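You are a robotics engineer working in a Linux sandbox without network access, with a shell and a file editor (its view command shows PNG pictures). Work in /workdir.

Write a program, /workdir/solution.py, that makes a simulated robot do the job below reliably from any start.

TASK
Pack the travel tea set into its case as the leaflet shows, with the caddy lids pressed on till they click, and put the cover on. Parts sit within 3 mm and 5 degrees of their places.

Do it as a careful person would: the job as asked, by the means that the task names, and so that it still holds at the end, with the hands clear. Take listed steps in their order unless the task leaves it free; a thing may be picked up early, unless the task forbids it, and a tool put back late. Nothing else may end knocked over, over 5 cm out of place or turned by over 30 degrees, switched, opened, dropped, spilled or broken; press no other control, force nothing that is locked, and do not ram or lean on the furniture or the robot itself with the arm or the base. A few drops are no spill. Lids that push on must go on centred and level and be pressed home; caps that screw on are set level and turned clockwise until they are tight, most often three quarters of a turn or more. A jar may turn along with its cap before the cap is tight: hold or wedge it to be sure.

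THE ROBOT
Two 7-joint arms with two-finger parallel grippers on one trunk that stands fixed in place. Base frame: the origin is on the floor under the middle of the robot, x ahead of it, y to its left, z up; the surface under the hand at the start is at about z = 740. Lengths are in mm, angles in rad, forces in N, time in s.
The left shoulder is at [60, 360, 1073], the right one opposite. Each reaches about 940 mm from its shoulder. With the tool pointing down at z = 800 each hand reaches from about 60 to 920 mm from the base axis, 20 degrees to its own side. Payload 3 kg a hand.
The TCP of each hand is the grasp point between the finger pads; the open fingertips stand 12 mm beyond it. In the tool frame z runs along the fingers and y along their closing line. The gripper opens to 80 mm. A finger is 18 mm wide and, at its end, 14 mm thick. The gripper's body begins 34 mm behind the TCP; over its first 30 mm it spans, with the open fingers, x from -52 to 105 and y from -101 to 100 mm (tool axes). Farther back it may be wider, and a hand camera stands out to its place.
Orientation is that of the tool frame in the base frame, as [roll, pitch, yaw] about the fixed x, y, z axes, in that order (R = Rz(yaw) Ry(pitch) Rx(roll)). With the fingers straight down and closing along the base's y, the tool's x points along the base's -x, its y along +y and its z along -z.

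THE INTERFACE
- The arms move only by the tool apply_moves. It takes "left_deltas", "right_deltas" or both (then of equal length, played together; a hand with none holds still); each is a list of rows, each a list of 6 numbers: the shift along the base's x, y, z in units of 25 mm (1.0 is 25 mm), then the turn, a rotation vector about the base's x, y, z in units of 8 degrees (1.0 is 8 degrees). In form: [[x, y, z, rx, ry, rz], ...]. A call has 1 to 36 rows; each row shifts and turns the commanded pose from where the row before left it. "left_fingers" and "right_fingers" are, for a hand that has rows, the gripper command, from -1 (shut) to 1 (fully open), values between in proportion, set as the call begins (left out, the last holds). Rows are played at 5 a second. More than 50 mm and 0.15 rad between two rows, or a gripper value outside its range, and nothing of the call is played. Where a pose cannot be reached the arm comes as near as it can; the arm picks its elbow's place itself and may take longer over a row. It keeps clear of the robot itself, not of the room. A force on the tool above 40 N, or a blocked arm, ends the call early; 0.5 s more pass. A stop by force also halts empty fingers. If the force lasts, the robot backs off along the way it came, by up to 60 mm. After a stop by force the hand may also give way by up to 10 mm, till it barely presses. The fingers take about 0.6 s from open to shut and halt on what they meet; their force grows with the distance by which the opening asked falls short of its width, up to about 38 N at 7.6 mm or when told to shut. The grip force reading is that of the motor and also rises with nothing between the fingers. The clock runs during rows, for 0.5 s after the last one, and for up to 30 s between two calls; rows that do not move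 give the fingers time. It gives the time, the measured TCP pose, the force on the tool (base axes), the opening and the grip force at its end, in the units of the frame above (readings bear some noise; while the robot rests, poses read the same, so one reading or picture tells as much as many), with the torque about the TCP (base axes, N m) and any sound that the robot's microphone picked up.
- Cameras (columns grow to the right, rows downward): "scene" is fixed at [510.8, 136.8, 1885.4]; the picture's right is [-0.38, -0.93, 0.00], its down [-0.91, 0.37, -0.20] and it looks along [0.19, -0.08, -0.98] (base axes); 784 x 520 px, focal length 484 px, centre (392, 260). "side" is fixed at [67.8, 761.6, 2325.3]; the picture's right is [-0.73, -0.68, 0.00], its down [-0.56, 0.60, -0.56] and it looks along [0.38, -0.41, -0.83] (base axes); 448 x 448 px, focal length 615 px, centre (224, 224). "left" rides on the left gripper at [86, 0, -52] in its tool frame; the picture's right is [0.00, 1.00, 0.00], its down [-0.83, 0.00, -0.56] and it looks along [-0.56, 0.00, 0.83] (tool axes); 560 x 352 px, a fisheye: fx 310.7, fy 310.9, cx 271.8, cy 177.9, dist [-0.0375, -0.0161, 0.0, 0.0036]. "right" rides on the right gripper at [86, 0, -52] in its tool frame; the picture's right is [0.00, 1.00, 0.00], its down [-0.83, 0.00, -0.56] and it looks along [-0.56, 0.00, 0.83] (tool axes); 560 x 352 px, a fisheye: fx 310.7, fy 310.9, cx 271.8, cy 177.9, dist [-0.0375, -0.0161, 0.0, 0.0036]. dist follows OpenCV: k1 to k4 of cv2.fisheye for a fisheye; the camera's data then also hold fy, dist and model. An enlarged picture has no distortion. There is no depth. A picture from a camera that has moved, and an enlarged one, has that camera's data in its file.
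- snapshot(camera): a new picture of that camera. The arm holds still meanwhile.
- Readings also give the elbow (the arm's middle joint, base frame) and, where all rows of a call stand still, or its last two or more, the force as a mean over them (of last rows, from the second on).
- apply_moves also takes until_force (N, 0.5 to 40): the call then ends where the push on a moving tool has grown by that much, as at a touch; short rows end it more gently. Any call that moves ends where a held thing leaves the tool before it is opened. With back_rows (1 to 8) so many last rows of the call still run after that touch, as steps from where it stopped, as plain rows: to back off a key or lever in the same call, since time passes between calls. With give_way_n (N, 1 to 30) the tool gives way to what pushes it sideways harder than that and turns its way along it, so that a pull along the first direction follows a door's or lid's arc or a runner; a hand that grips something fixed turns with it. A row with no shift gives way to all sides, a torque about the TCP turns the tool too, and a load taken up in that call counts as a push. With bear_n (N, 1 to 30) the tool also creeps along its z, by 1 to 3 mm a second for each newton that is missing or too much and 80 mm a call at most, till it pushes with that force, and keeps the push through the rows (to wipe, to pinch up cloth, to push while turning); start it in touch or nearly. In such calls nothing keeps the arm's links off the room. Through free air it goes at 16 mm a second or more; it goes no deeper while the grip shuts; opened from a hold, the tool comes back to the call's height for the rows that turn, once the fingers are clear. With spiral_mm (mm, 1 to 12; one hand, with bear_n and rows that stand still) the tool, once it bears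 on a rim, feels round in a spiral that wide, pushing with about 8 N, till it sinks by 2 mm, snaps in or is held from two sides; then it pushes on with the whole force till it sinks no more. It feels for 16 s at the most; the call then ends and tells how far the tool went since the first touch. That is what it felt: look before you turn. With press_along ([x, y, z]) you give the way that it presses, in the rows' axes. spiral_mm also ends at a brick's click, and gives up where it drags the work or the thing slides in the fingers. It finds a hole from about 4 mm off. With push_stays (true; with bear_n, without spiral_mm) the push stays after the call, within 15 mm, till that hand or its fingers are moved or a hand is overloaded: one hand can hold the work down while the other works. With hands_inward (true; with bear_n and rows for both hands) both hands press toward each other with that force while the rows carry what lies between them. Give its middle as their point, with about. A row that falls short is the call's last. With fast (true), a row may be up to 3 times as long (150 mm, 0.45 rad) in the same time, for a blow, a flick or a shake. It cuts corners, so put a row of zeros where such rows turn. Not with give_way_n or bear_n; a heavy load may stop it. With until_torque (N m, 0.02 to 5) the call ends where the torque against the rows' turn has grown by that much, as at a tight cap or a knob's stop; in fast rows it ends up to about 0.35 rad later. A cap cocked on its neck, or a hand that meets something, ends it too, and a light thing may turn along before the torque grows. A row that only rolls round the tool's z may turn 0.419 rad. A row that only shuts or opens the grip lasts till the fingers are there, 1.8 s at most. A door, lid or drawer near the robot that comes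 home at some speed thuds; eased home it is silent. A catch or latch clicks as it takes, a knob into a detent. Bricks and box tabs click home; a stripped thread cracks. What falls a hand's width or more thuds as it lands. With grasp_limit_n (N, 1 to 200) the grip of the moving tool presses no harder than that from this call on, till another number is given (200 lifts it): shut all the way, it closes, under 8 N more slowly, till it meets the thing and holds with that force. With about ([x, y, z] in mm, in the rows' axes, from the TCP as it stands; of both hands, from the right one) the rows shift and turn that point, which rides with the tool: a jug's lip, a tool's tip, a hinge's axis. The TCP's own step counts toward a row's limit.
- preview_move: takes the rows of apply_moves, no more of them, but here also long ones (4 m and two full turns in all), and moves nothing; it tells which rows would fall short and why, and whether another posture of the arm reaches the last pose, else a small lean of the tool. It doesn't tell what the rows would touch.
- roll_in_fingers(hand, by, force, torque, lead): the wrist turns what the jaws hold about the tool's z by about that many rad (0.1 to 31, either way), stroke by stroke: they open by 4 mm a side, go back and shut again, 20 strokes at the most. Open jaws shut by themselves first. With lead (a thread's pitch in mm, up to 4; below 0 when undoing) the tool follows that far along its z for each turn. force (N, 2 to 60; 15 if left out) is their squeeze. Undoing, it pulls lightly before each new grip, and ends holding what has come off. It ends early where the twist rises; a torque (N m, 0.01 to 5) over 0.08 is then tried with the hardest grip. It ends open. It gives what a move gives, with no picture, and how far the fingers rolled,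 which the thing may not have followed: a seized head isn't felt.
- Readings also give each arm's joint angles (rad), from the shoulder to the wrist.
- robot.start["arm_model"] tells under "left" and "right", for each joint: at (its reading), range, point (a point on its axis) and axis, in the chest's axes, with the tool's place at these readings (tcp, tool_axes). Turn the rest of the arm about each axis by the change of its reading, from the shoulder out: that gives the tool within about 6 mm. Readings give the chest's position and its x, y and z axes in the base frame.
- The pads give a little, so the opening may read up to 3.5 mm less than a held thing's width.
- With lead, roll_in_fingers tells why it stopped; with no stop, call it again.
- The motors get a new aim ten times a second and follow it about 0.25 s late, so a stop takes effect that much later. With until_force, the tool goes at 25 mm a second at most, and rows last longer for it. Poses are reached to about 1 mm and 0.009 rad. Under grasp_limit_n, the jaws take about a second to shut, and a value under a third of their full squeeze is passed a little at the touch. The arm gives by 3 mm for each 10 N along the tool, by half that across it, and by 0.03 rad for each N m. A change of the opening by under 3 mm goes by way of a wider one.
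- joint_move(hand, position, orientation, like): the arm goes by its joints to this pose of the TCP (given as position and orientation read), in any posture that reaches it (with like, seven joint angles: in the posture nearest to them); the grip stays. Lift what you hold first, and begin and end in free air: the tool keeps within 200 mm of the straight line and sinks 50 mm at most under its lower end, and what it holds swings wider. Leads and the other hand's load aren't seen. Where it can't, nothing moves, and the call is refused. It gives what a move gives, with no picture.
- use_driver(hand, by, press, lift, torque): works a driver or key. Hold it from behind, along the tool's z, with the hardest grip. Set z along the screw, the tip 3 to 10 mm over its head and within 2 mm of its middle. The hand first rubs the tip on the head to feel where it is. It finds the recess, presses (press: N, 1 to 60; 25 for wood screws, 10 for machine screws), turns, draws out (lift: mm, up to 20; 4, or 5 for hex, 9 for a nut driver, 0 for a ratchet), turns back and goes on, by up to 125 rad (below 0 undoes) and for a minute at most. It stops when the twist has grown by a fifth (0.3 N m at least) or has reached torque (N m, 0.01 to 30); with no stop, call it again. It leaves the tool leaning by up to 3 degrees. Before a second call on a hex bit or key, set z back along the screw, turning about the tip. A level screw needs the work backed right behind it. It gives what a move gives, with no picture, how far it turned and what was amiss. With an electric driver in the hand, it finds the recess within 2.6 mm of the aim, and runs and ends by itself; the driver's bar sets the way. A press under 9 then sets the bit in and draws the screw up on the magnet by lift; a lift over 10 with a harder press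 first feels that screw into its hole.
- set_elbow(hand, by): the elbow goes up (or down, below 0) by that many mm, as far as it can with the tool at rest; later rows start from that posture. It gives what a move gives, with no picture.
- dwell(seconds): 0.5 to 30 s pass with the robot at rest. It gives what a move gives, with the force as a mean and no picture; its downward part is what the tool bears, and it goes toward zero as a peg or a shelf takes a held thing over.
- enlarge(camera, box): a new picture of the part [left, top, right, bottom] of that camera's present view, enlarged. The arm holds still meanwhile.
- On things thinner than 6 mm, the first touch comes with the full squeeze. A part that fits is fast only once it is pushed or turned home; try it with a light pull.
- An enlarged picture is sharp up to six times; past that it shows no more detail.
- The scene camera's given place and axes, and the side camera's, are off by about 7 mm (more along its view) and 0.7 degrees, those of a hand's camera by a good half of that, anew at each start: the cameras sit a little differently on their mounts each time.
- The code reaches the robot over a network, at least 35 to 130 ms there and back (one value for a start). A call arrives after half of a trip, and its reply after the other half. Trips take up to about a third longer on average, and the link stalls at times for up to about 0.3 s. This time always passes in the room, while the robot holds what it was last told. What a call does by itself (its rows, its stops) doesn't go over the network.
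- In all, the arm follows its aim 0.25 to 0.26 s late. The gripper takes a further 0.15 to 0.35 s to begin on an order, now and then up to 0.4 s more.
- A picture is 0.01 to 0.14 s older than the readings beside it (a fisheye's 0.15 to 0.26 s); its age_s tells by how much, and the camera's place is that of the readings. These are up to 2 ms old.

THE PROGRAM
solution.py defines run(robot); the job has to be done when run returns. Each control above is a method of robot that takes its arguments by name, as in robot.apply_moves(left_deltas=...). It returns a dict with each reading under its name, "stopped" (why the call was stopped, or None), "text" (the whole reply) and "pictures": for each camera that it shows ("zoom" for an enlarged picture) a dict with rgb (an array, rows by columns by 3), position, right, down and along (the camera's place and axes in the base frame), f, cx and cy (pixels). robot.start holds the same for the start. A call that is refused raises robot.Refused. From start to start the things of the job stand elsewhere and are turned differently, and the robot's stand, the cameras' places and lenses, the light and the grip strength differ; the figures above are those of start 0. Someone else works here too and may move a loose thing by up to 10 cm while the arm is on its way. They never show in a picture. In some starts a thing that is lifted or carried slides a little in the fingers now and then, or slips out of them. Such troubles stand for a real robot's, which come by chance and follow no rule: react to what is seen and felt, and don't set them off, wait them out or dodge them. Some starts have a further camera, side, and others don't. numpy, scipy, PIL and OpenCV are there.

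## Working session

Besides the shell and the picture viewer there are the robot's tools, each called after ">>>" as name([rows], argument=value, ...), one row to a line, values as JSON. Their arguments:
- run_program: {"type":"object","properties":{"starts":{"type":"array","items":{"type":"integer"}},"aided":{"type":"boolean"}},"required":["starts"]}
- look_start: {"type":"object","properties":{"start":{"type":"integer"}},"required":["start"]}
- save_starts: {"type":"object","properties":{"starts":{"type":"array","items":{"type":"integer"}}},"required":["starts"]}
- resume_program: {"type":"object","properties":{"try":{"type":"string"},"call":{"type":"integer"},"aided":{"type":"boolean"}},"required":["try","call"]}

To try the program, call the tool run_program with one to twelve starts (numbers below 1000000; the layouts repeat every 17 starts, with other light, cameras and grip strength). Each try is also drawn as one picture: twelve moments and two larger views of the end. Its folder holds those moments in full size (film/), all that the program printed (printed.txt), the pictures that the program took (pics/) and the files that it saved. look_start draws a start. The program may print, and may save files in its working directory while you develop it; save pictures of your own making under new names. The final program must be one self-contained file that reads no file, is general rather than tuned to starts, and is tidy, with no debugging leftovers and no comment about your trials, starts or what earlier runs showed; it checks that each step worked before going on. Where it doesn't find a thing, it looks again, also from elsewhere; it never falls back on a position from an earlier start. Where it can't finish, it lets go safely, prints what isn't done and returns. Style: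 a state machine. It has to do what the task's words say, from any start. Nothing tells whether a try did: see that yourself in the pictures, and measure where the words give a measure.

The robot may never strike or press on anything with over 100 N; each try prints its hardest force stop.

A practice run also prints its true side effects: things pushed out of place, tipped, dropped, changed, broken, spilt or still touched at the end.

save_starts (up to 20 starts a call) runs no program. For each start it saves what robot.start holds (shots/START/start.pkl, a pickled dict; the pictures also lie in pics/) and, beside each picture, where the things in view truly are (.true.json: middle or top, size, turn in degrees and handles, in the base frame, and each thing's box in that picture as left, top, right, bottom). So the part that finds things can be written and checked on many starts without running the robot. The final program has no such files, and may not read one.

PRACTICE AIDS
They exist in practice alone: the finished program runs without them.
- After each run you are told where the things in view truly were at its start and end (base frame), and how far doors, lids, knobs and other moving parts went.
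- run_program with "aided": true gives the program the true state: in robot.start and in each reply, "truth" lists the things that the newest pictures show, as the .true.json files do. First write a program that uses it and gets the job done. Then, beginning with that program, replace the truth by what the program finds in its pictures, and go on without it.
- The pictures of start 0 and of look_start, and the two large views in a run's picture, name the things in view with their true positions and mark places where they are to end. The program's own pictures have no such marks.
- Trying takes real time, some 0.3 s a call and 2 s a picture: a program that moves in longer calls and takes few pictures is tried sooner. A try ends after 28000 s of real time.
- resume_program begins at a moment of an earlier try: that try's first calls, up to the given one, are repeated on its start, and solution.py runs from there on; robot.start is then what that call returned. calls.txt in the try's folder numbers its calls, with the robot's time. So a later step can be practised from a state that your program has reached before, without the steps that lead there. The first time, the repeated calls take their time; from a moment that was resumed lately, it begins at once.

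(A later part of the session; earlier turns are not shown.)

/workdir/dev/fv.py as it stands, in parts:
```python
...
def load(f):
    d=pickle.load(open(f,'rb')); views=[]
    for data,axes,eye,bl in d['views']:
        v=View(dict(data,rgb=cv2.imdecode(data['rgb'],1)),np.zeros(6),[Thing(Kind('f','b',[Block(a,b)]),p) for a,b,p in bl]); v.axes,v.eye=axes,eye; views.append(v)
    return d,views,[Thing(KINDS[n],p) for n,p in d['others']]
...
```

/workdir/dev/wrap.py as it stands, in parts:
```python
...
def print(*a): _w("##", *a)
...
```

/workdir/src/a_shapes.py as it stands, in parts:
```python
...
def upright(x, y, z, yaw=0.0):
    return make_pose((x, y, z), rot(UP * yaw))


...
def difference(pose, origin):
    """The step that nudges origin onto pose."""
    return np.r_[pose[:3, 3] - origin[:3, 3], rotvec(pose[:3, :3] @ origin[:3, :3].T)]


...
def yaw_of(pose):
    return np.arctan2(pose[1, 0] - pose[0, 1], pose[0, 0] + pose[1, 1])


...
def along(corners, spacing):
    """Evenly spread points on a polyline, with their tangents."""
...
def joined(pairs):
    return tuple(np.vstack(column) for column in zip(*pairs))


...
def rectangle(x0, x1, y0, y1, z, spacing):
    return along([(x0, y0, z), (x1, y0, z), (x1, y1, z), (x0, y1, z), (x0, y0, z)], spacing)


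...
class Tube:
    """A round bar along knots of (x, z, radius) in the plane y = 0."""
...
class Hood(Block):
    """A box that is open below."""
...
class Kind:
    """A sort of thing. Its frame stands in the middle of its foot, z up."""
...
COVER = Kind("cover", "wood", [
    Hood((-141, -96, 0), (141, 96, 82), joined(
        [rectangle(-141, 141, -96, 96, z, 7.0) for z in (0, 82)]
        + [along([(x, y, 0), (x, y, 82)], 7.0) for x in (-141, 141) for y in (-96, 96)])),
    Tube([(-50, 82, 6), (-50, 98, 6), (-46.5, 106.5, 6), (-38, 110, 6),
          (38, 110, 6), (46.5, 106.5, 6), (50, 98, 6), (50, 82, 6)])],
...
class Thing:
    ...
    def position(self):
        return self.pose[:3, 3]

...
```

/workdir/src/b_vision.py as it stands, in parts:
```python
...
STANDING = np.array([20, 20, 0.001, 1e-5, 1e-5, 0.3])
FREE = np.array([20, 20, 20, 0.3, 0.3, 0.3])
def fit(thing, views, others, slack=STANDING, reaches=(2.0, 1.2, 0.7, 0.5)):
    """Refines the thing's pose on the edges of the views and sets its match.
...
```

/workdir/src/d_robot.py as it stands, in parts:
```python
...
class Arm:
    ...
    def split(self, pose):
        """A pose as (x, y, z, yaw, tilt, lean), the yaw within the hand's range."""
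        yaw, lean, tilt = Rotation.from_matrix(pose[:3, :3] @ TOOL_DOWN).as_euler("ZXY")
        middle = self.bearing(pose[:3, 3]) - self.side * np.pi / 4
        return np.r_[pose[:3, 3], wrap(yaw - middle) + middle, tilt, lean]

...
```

```bash
cd /workdir; for s in 1 3 4; do echo == $s; sed -n '/^SURVEY/,$p' runs/014_start$s/log.txt | cut -c1-200 | grep -v '^  case' | cut -c1-190 | tail -n +3; done | head -130; cat runs/014_start3/texts.txt | tail -20
```

```text
== 1
CHOOSE 
  plan left cover at[917.9 297.2 740.4] to[741.3 -70.2 766.4] cost2.1 liftedTrue grasp[  0.    1.2 112.7] open41.0 cpu0.2
APPROACH cover
  c32 t100.5 l n22 d[ 506.1 -134.7 -130.1] -> [916.8 294.7 901.8] ytl[-91.4   0.2  24.1] F[ 0.1  0.6 -0.4] w41.2 g0.1 {'left_fingers': 0.02499999999999991}  
  f001_approach_cover c33 ok=True m0.49 at[917.5 297.  740.4] yaw88.14 lean0.0 moved[-0.4 -0.1 -0. ] [ 0.   0.  -0.1] free[-0.   0.6 -1.4] [-0.1  0.2  0. ] m0.49>0.86
GRASP cover
  c34 t102.0 l n2 d[ -0.5   2.4 -29.4] -> [915.3 297.  872.3] ytl[-91.8   0.2  24.1] F[-0.3 -0.4 -0.5] w41.2 g0.1   
  c35 t103.1 l n2 d[1.  0.1 0.1] -> [916.4 296.8 872.4] ytl[-91.8   0.2  24.1] F[-0.2 -0.1 -0.2] w41.2 g0.0   
  c36 t104.8 l n5 d[ -0.1   0.3 -19.3] -> [917.2 298.1 852.5] ytl[-92.3  -0.1  24.1] F[ 0.1 -0.4 -0.3] w41.2 g0.0 {'until_force': 7.0}  
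  c37 t105.8 l n2 d[-0.9 -1.   0.6] -> [916.4 297.6 853.7] ytl[-92.3  -0.1  24.1] F[-0.3  0.   0.2] w41.2 g0.0   
  c38 t108.0 l n6 d[0. 0. 0.] -> [916.4 297.6 853.6] ytl[-92.3  -0.1  24.1] F[ 0.9 -0.9 -0.2] w11.4 g19.5 {'grasp_limit_n': 200.0, 'left_fingers': -1.0}  
CARRY cover
  c39 t113.3 l n21 d[-176.3 -367.3   50.1] -> [738.5 -70.2 903.8] ytl[-90.4  -0.2  23.9] F[ 0.4 -0.6 -4.5] w11.4 g19.9   
  c40 t116.3 r n12 d[174.  202.8   3.4] -> [ 585.1 -227.3 1035.4] ytl[ 44.7 -14.7   0.3] F[-0.6 -0.2  0.5] w80.0 g0.1 {'right_fingers': 1.0}  
  f002_carry_cover c41 ok=True m0.66 at[741.  -71.1 789.6] yaw89.99 lean0.2 moved[ 1.6 -0.4 -1. ] [ 0.  -0.  -0.1] free[ 0.7  0.5 -1. ] [ 0.  -0.   0.2] m0.62>0.66
  f003_carry_case c41 ok=True m0.90 at[742.3 -70.2 740.4] yaw-90.03 lean0.0 moved[ 1. -0.  0.] [-0.  0. -0.] free[ 0. -0.  0.] [-0. -0. -0.] m0.90>0.90
SEAT cover
  c42 t119.7 l n3 d[  0.9   0.8 -20.2] -> [740.1 -69.  883.6] ytl[-90.3  -0.3  23.9] F[ 0.4 -0.2 -5.1] w11.4 g19.9 {'until_force': 8.0}  
  f004_seat_cover c43 ok=True m0.76 at[742.7 -68.5 769.7] yaw90.01 lean0.5 moved[0.2 1.7 0.4] [0.5 0.1 0. ] free[-0.3  0.3  0.4] [0.5 0.1 0.1] m0.73>0.76
  c44 t121.5 l n2 d[-0.9 -0.9 -0.3] -> [739.4 -69.8 883.1] ytl[-90.2  -0.4  24.4] F[-0.4 -0.6 -4.6] w11.4 g20.4   
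  c45 t122.5 l n2 d[-0.2 -0.1  0.2] -> [739.7 -69.9 883.4] ytl[-90.1  -0.8  24.3] F[ 0.2  0.  -4.1] w11.4 g20.0   
  c46 t123.5 l n2 d[-0.8 -0.  -0.1] -> [739.  -69.8 883. ] ytl[-90.   -0.9  24.3] F[ 0.7  0.1 -4.7] w11.4 g20.0   
  c47 t124.7 l n3 d[ 0.   0.  -5.2] -> [738.5 -70.2 879.7] ytl[-90.2  -0.6  24.4] F[ 0.5  0.4 -1.7] w11.4 g20.7 {'until_force': 6.0}  
## cover short -0.6
RELEASE cover
  c48 t126.6 l n4 d[0. 0. 0.] -> [738.6 -70.2 877.8] ytl[-90.2  -0.6  23.9] F[-0.4 -0.1  0.4] w31.5 g0.1 {'left_fingers': -0.19999999999999996}  
  c49 t128.4 l n6 d[ 0.   0.  49.6] -> [738.6 -70.3 927.6] ytl[-90.2  -0.6  23.9] F[ 0.5  0.3 -0.3] w31.5 g0.0   
VERIFY cover
  f005_verify_cover c50 ok=True m0.69 at[740.2 -70.6 766.4] yaw90.00 lean0.0 moved[-2.  -0.4 -0. ] [0. 0. 0.] free[-0.8 -0.1  0.1] [0.2 0.3 0.1] m0.69>0.69
## cover [ 0.4 -2.  -0. ] 0.0 -180.0 0.69
FINISH cover
  c51 t134.7 l n20 d[-328.6  500.4  105.5] -> [ 410.1  429.8 1034. ] ytl[ 0.1 -0.5 -0.1] F[-0.9  0.9 -0.1] w80.0 g0.1 {'left_fingers': 1.0}  
  c52 t137.6 r n11 d[-174.7 -202.8   -2.4] -> [ 410.3 -430.8 1035.2] ytl[-0.1 -0.3 -0.1] F[-0.1  0.4  0.8] w80.0 g0.0 {'right_fingers': 1.0}  
== 3
CHOOSE 
  plan left cover at[924.8 249.1 740.4] to[767.8 -65.1 766.4] cost2.8 liftedTrue grasp[  0.    1.5 112.6] open41.0 cpu0.2
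APPROACH cover
  c37 t103.1 l n23 d[ 512.1 -180.7 -131.6] -> [923.1 251.2 899.8] ytl[-89.7   0.   30. ] F[-0.2  1.   0.2] w40.8 g0.0 {'left_fingers': 0.02499999999999991}  
  f001_approach_cover c38 ok=True m0.47 at[924.6 249.8 740.4] yaw89.62 lean0.0 moved[-0.2  0.7 -0. ] [ 0.  -0.  -0.4] free[-0.2  0.2 -1.1] [-0.2  0.3  0.2] m0.47>0.80
GRASP cover
  c39 t104.7 l n2 d[ -0.   -1.4 -27.4] -> [923.7 250.1 873.7] ytl[-90.2   0.   30. ] F[ 0.3  0.2 -0.5] w40.8 g0.1   
  c40 t105.7 l n2 d[-0.6 -0.3 -1.3] -> [923.3 249.4 873. ] ytl[-90.2   0.   30.1] F[-0.9  0.1  0.4] w40.8 g0.0   
  c41 t107.4 l n5 d[ -0.2   0.4 -20. ] -> [922.3 248.1 853.1] ytl[-90.7   0.   30. ] F[-0.4  0.1  0.7] w40.8 g0.1 {'until_force': 7.0}  
  c42 t108.5 l n2 d[ 0.8  1.7 -0.1] -> [923.5 249.9 852.6] ytl[-90.7   0.   30. ] F[-0.1  0.  -0.6] w40.8 g0.1   
  c43 t110.7 l n6 d[0. 0. 0.] -> [923.4 249.9 852.4] ytl[-90.6   0.   30. ] F[ 0.3 -0.1  0.3] w11.7 g28.1 {'grasp_limit_n': 200.0, 'left_fingers': -1.0}  
CARRY cover
  c44 t115.7 l n19 d[-156.6 -314.8   50.2] -> [766.4 -64.7 901.9] ytl[-96.5  -0.1  29.8] F[ 0.2  0.9 -5. ] w11.7 g27.9   
  c45 t118.7 r n12 d[201.7 207.8   4.7] -> [ 613.3 -222.1 1035.8] ytl[ 44.8 -15.    0.2] F[-0.2  0.5  0.2] w80.0 g0.0 {'right_fingers': 1.0}  
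  f002_carry_cover c46 ok=True m0.61 at[763.  -68.9 792.6] yaw83.85 lean0.7 moved[-4.4 -4.1  2.9] [0.5 0.3 0.1] free[-1.5 -0.2  2.8] [0.5 0.3 0.1] m0.56>0.61
  f003_carry_case c46 ok=False m0.00 at[767.8 -65.1 740.4] yaw-96.37 lean0.0 moved[0. 0. 0.] [0. 0. 0.]
## carry: the case is not where it was
RECOVER cover
CARRY cover
  c47 t121.3 l n4 d[ 3.9  4.6 -2.3] -> [769.5 -60.  900. ] ytl[-96.3  -0.5  30.2] F[ 1.3 -0.4 -4.3] w11.7 g28.0   
  f004_carry_cover c48 ok=True m0.56 at[763.4 -66.5 792. ] yaw84.13 lean0.6 moved[-3.1 -1.3  1.3] [-0.2  0.4  0.3] free[-1.7 -1.4  1.3] [-0.2  0.4 -0.1] m0.46>0.56
  f005_carry_case c48 ok=False m0.00 at[767.8 -65.1 740.4] yaw-96.37 lean0.0 moved[0. 0. 0.] [0. 0. 0.]
## carry: the case is not where it was
RECOVER cover
CARRY cover
  c49 t124.0 l n4 d[ 3.4  1.2 -1.5] -> [773.2 -58.6 898.6] ytl[-97.   -0.3  30.8] F[ 0.9  0.2 -4.9] w11.7 g27.9   
  f006_carry_cover c50 ok=True m0.54 at[768.5 -64.7 790.2] yaw83.67 lean0.0 moved[ 0.2  0.2 -0.3] [0.  0.  0.1] free[ 0.4  0.2 -0.3] [ 0.  0. -0.] m0.52>0.54
  f007_carry_case c50 ok=True m0.88 at[763.6 -68.8 740.4] yaw-96.36 lean0.0 moved[-4.3 -3.7  0. ] [-0.  0.  0.] free[-0.7  0.6  0.3] [0.5 0.5 0.2] m0.88>0.88
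SEAT cover
  c51 t126.9 l n3 d[ -4.8  -4.  -20.8] -> [771.  -60.7 888.6] ytl[-97.4  -0.3  30.9] F[ 0.1 -0.6 -3.6] w11.7 g27.8 {'until_force': 8.0} STOP row 2 (left hand): the force on the tool changed 
## seat: the cover met something over its place
RECOVER cover
CARRY cover
  c52 t128.7 l n4 d[-2.6 -1.9 31.5] -> [767.2 -62.8 921. ] ytl[-97.   -0.2  30.7] F[-0.5  0.1 -4.5] w11.7 g28.2   
  f008_carry_cover c53 ok=True m0.49 at[759.6 -70.  812.9] yaw83.62 lean1.0 moved[-2.7 -1.2  0.4] [-0.2  0.9 -0.1] free[-2.9 -0.8  0.4] [-0.2  0.9  0.3] m0.40>0.49
  f009_carry_case c53 ok=True m0.87 at[763.7 -68.9 740.4] yaw-96.37 lean0.0 moved[ 0.1 -0.1 -0. ] [ 0. -0. -0.] free[ 1.1  0.8 -2.3] [-0.  -0.1 -0. ] m0.87>0.89
SEAT cover
  c54 t132.6 l n5 d[  2.2   1.  -43.4] -> [769.  -63.6 879.8] ytl[-96.8  -0.3  31.8] F[-4.6 -0.1  0.8] w11.7 g28.2 {'until_force': 8.0}  
  f010_seat_cover c55 ok=True m0.71 at[765.9 -65.7 768.9] yaw83.82 lean1.6 moved[ 2.4  5.4 -2.8] [0.5 1.7 0.1] free[ 0.1  1.9 -2.8] [0.5 1.7 0.2] m0.47>0.71
  c56 t134.4 l n2 d[-5.3 -2.6  0.6] -> [765.2 -63.7 878.4] ytl[-96.7  -0.5  33.2] F[ 2.2 -0.1 -1. ] w11.7 g28.2   
  c57 t135.4 l n2 d[-1.5 -2.5  2. ] -> [764.3 -65.4 878.9] ytl[-97.1  -0.1  33.5] F[ 3.4  1.8 -3.5] w11.7 g27.8   
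  c58 t136.5 l n2 d[-0.8 -1.2  1.5] -> [764.3 -65.4 878.9] ytl[-97.2   0.   33.4] F[ 5.1  2.9 -4.5] w11.7 g28.1   
  c59 t137.5 l n2 d[-0.6 -0.8  1.5] -> [763.5 -66.2 880.1] ytl[-97.   -0.   33.6] F[ 1.3  5.1 -5.7] w11.7 g27.5   
  c60 t138.8 l n3 d[ 0.   0.  -5.2] -> [763.9 -66.1 879.6] ytl[-96.9  -0.3  33.7] F[ 0.8  0.2 -3.1] w11.7 g28.9 {'until_force': 6.0} STOP row 3 (left hand): the force on the tool changed by 
## spiral at 2.2
  c61 t143.9 l n2 d[0. 0. 0.] -> [766.6 -65.8 878.2] ytl[-96.8  -0.1  33.5] F[ 0.4  0.6 -2.1] w11.7 g27.7 {'bear_n': 9.0, 'spiral_mm': 3.0, 'press_along': [0, 0, -1]} STOP row 2 (left hand):
## cover short 0.8
RELEASE cover
  c62 t145.7 l n4 d[0. 0. 0.] -> [766.5 -65.8 878.1] ytl[-96.8  -0.1  33.5] F[-0.8 -0.2 -0.9] w31.5 g0.1 {'left_fingers': -0.19999999999999996}  
  c63 t147.6 l n6 d[ 0.   0.  49.3] -> [766.1 -66.  927.3] ytl[-96.8  -0.1  33.5] F[0.5 0.5 0.9] w31.5 g0.0   
VERIFY cover
  f011_verify_cover c64 ok=True m0.56 at[767.7 -67.6 766.4] yaw83.56 lean0.0 moved[4.1 1.3 0. ] [ 0.   0.  -0.1] free[-1.6  0.2  0.5] [0.3 0.6 0.3] m0.56>0.69
## cover [-1.8  3.9  0. ] 0.0 179.9 0.56
FINISH cover
  c65 t154.4 l n23 d[-356.   496.   105.7] -> [ 409.4  429.7 1031.3] ytl[-0.1 -0.1  0.3] F[-0.4 -0.1 -0.3] w79.6 g0.1 {'left_fingers': 1.0}  
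  c66 t157.2 r n11 d[-203.  -207.7   -2.9] -> [ 409.8 -430.5 1034.2] ytl[ 0.  -0.4  0.1] F[ 1.   0.4 -0.1] w80.0 g0.0 {'right_fingers': 1.0}  
== 4
CHOOSE 
  plan left cover at[924.9 249.7 740.4] to[785.2 -55.5 766.4] cost2.8 liftedTrue grasp[  0.    1.5 112.6] open41.0 cpu0.2
APPROACH cover
  c35 t103.2 l n23 d[ 511.8 -181.7 -131.4] -> [922.2 248.3 900.1] ytl[-89.7  -0.1  30.1] F[1.2 0.6 0.8] w41.3 g0.0 {'left_fingers': 0.02499999999999991}  
  f001_approach_cover c36 ok=True m0.60 at[924.8 251.8 740.4] yaw90.10 lean0.0 moved[-0.2  2.1 -0. ] [0. 0. 0.] free[ 0.1 -2.1 -1.3] [-0.1  0.2 -0.1] m0.60>0.93
GRASP cover
  c37 t104.7 l n2 d[  1.1   3.5 -27.7] -> [923.  250.6 872.2] ytl[-89.7  -0.1  30.1] F[-0.1 -0.1 -0.6] w41.3 g0.2   
  c38 t105.7 l n2 d[0.3 1.2 0.2] -> [923.3 252.5 872.6] ytl[-89.7  -0.1  30.1] F[-0.1 -0.1  0.1] w41.3 g0.1   
  c39 t107.4 l n5 d[ -0.   -0.7 -19.6] -> [922.6 252.6 853.7] ytl[-90.1   0.5  30.2] F[-0.5  0.1 -0.3] w41.3 g0.1 {'until_force': 7.0}  
  c40 t108.4 l n2 d[ 0.7 -0.8 -0.7] -> [923.4 252.7 853.1] ytl[-90.1   0.5  30.2] F[-0.3 -0.1  0.7] w41.3 g0.1   
  c41 t109.5 l n2 d[-0.1 -0.9 -0.1] -> [923.3 251.6 853.1] ytl[-90.1   0.5  30.2] F[-0.5  0.3  0.2] w41.3 g0.0   
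  c42 t111.9 l n6 d[0. 0. 0.] -> [923.3 251.6 853. ] ytl[-90.1   0.5  30.2] F[-0.9 -0.6  0.3] w11.6 g31.1 {'grasp_limit_n': 200.0, 'left_fingers': -1.0}  
CARRY cover
  c43 t116.6 l n18 d[-139.6 -307.4   50.1] -> [783.1 -54.9 903.5] ytl[-85.9   0.5  30.2] F[ 0.4  0.  -4.1] w11.7 g31.1   
  c44 t119.6 r n12 d[218.2 219.    4.4] -> [ 627.1 -212.2 1036.4] ytl[ 45.  -15.2   0.1] F[-0.4  0.7  0.4] w79.9 g0.0 {'right_fingers': 1.0}  
  f002_carry_cover c45 ok=True m0.75 at[785.6 -59.8 791. ] yaw94.77 lean0.6 moved[ 1.  -5.4  0.3] [0.5 0.2 0.5] free[-0.4  0.3  0.3] [0.5 0.2 0.1] m0.70>0.75
  f003_carry_case c45 ok=True m0.90 at[780.2 -58.4 740.4] yaw-85.65 lean0.0 moved[-4.9 -2.9 -0. ] [-0.  0. -0.] free[-3.  -6.   2.6] [-2.3  1.3 -1.1] m0.90>0.91
SEAT cover
  c46 t122.7 l n3 d[ -5.7   2.5 -21.7] -> [779.5 -53.9 888.3] ytl[-86.2   0.   30.3] F[-1.2 -0.8 -5.9] w11.7 g31.1 {'until_force': 8.0} STOP row 3 (left hand): the force on the tool changed 
## seat: the cover met something over its place
RECOVER cover
CARRY cover
  c47 t124.5 l n4 d[-2.   1.6 14.4] -> [778.9 -52.2 903.4] ytl[-86.1   0.   30.4] F[ 0.2  0.4 -3.7] w11.7 g31.3   
  f004_carry_cover c48 ok=True m0.76 at[784.7 -54.6 790.1] yaw95.12 lean1.7 moved[ 3.   3.4 -1. ] [ 1.5 -0.7  0.8] free[ 3.3  4.3 -1. ] [ 1.5 -0.7  0.6] m0.47>0.76
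  f005_carry_case c48 ok=True m0.93 at[780.2 -58.7 740.4] yaw-85.64 lean0.0 moved[-0.  -0.4 -0. ] [ 0. -0.  0.] free[ 1.3 -0.4 -0.4] [-0.4 -0.8 -0.2] m0.93>0.93
SEAT cover
  c49 t127.6 l n3 d[ -3.1  -0.8 -20.7] -> [775.5 -53.  888.9] ytl[-86.   -1.5  30.2] F[-0.7  0.4 -2.6] w11.7 g31.4 {'until_force': 8.0} STOP row 3 (left hand): the force on the tool changed 
## seat: the cover met something over its place
RECOVER cover
CARRY cover
  c50 t129.5 l n4 d[ 0.3 -0.  14.8] -> [776.8 -53.4 902.9] ytl[-85.9  -1.7  29.6] F[ 0.5  0.1 -4.7] w11.7 g31.0   
  f006_carry_cover c51 ok=True m0.76 at[780.  -58.9 789.6] yaw94.62 lean0.1 moved[-1.1  0.   0. ] [0.  0.  0.1] free[-0.1  0.3  0.3] [0.3 0.1 0. ] m0.76>0.74
  f007_carry_case c51 ok=True m0.88 at[780.6 -61.2 740.4] yaw-85.65 lean0.0 moved[ 0.4 -2.5  0. ] [ 0. -0. -0.] free[0.2 0.4 0.1] [ 0.5 -0.2  0.3] m0.88>0.85
SEAT cover
  c52 t132.5 l n3 d[  0.5  -2.2 -20.2] -> [777.1 -54.6 889.3] ytl[-85.9  -1.9  29.7] F[-0.8 -0.3 -3. ] w11.7 g31.4 {'until_force': 8.0} STOP row 3 (left hand): the force on the tool changed 
## seat: the cover met something over its place
RECOVER cover
CARRY cover
--- c16
stopped in row 10 (left hand): the force on the tool changed by as much as was asked; the commanded pose now lies on the row's line, as far along as the tool got
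--- c51
stopped in row 2 (left hand): the force on the tool changed by as much as was asked; the commanded pose now lies on the row's line, as far along as the tool got
--- c60
stopped in row 3 (left hand): the force on the tool changed by as much as was asked; the commanded pose now lies on the row's line, as far along as the tool got
--- c61
the left tool went since the first touch: [2.1, 0.0, -0.1]
stopped in row 2 (left hand): it sank and bears again, or is held from two sides; the commanded pose is now the measured one
```

```bash
cd /workdir && FULL=1 python dev/fv.py tmp/a.png 2 700 runs/014_start3/f002*.pkl runs/014_start3/f007*.pkl runs/014_start3/f001*.pkl runs/014_start4/f003*.pkl; grep '^  case' runs/014_start*/log.txt
```

```text
runs/014_start1/log.txt:  case [741.31, -70.25, 740.4] -89.98848076702562 {'scene': [-0.12, 3.62, 5.36, 0.02, 0.12, -0.41], 'left': [-0.93, -3.13, -3.68, -0.28, 0.37, -0.16], 'right': [3.03, -1.81, 1.06, 0.23, -0.07, 0.25]}
runs/014_start3/log.txt:  case [767.85, -65.13, 740.4] -96.3675009814456 {'scene': [-3.4, 0.03, 8.39, -0.61, 0.41, 0.07], 'left': [6.99, 0.8, -1.84, 0.27, 0.18, -0.06], 'right': [3.75, -5.15, -4.81, 0.2, 0.2, -0.02]}
runs/014_start4/log.txt:  case [785.17, -55.49, 740.4] -85.63088983344781 {'scene': [2.27, -2.59, 6.79, 0.19, 0.03, 0.39], 'left': [-2.9, 0.39, 5.24, 0.25, 0.22, 0.59], 'right': [-3.03, -3.42, -1.87, -0.47, -0.04, -0.22]}
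```

View /workdir/tmp/a.png

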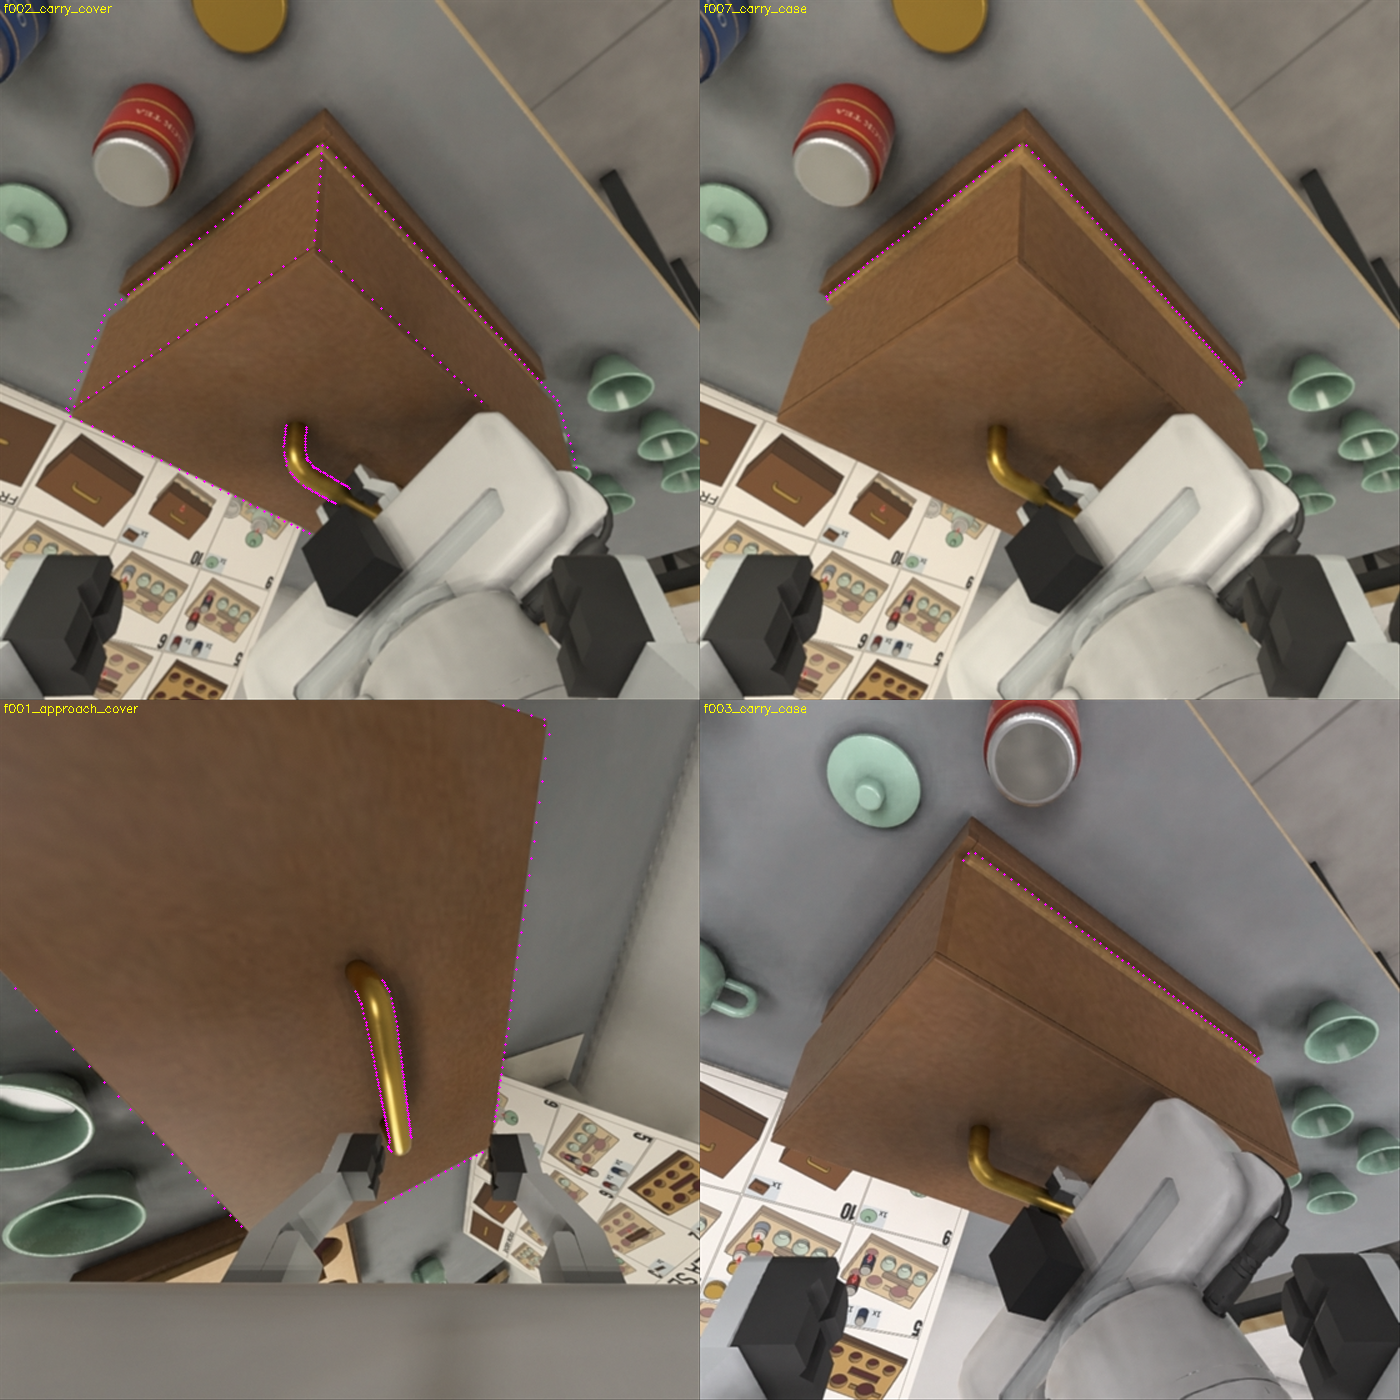

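```bash
cd /workdir && cat > tmp/cv.py <<'E'
exec(open('/workdir/dev/fv.py').read().split("if __name__")[0])
fs=sorted(glob.glob('runs/014*/f*approach_cover.pkl')+glob.glob('runs/014*/f*verify_cover.pkl')+glob.glob('runs/014_start1/f*carry_cover.pkl'))
def make(p):
    a,b,h,zb,xp,r=p
    return Kind("cover","wood",[Hood((-a,-b,0),(a,b,h),joined([rectangle(-a,a,-b,b,z,7.0) for z in (0,h)]+[along([(x,y,0),(x,y,h)],7.0) for x in(-a,a) for y in(-b,b)])),
      Tube([(-xp,h,r),(-xp,zb-12,r),(-xp+3.5,zb-3.5,r),(-xp+12,zb,r),(xp-12,zb,r),(xp-3.5,zb-3.5,r),(xp,zb-12,r),(xp,h,r)])],np.pi)
D=[load(f) for f in fs]
poses=[]
for f,(d,views,others) in zip(fs,D):
    t=Thing(COVER,d['after']); fit(t,views,others,FREE,(3,2,1.2,.7,.5)); poses.append(difference(t.pose,d['after'])); print(f[5:],round(t.match,2),t.position)
def score(p,verbose=False):
    k=make(p); tot=0
    for (d,views,others),f in zip(D,fs):
        best=0
        t=Thing(k,d['after']); fit(t,views,others,FREE,(3,2,1.2)); 
        if 'carry' not in f: t.pose=upright(*t.position[:2],d['after'][2,3],yaw_of(t.pose)); fit(t,views,others,STANDING,(1.5,1,.7,.5))
        else: fit(t,views,others,FREE,(.7,.5))
        tot+=t.match
        if verbose: print(f[5:],round(t.match,2),t.position)
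    return tot/len(D)
p=np.array([141,96,82,110,50,6.]); best=score(p); print(best)
for step in (1,.5,.25):
  for _ in range(2):
    for i in range(6):
        for s in(-step,step):
            while True:
                q=p.copy(); q[i]+=s; v=score(q)
                if v>best+1e-3: p,best=q,v
                else: break
  print(p,best,flush=True)
score(p,True)
E
time python tmp/cv.py
```

```text
014_start1/f001_approach_cover.pkl 0.86 [917.5  297.64 738.96]
014_start1/f002_carry_cover.pkl 0.63 [741.61 -70.53 789.1 ]
014_start1/f005_verify_cover.pkl 0.69 [739.46 -70.72 766.51]
014_start3/f001_approach_cover.pkl 0.8 [924.39 249.95 739.26]
014_start3/f011_verify_cover.pkl 0.69 [766.15 -67.39 766.92]
014_start4/f001_approach_cover.pkl 0.93 [924.87 249.73 739.12]
014_start4/f015_verify_cover.pkl 0.64 [782.57 -54.37 766.5 ]
0.6094914249011448
[141.  96.  80. 110.  50.   6.] 0.7711697476250785
[141.   96.   80.5 110.   50.    6. ] 0.7960919226918902
[141.   96.   80.5 110.   50.    6. ] 0.7960919226918902
014_start1/f001_approach_cover.pkl 0.84 [917.54 297.63 740.4 ]
014_start1/f002_carry_cover.pkl 0.8 [741.54 -70.07 790.32]
014_start1/f005_verify_cover.pkl 0.77 [740.87 -70.03 766.4 ]
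014_start3/f001_approach_cover.pkl 0.77 [924.53 250.01 740.4 ]
014_start3/f011_verify_cover.pkl 0.71 [768.32 -66.87 766.4 ]
014_start4/f001_approach_cover.pkl 0.92 [924.84 249.87 740.4 ]
014_start4/f015_verify_cover.pkl 0.76 [783.32 -54.02 766.4 ]
real	1m59.200s
user	1m59.334s
sys	0m0.056s
```

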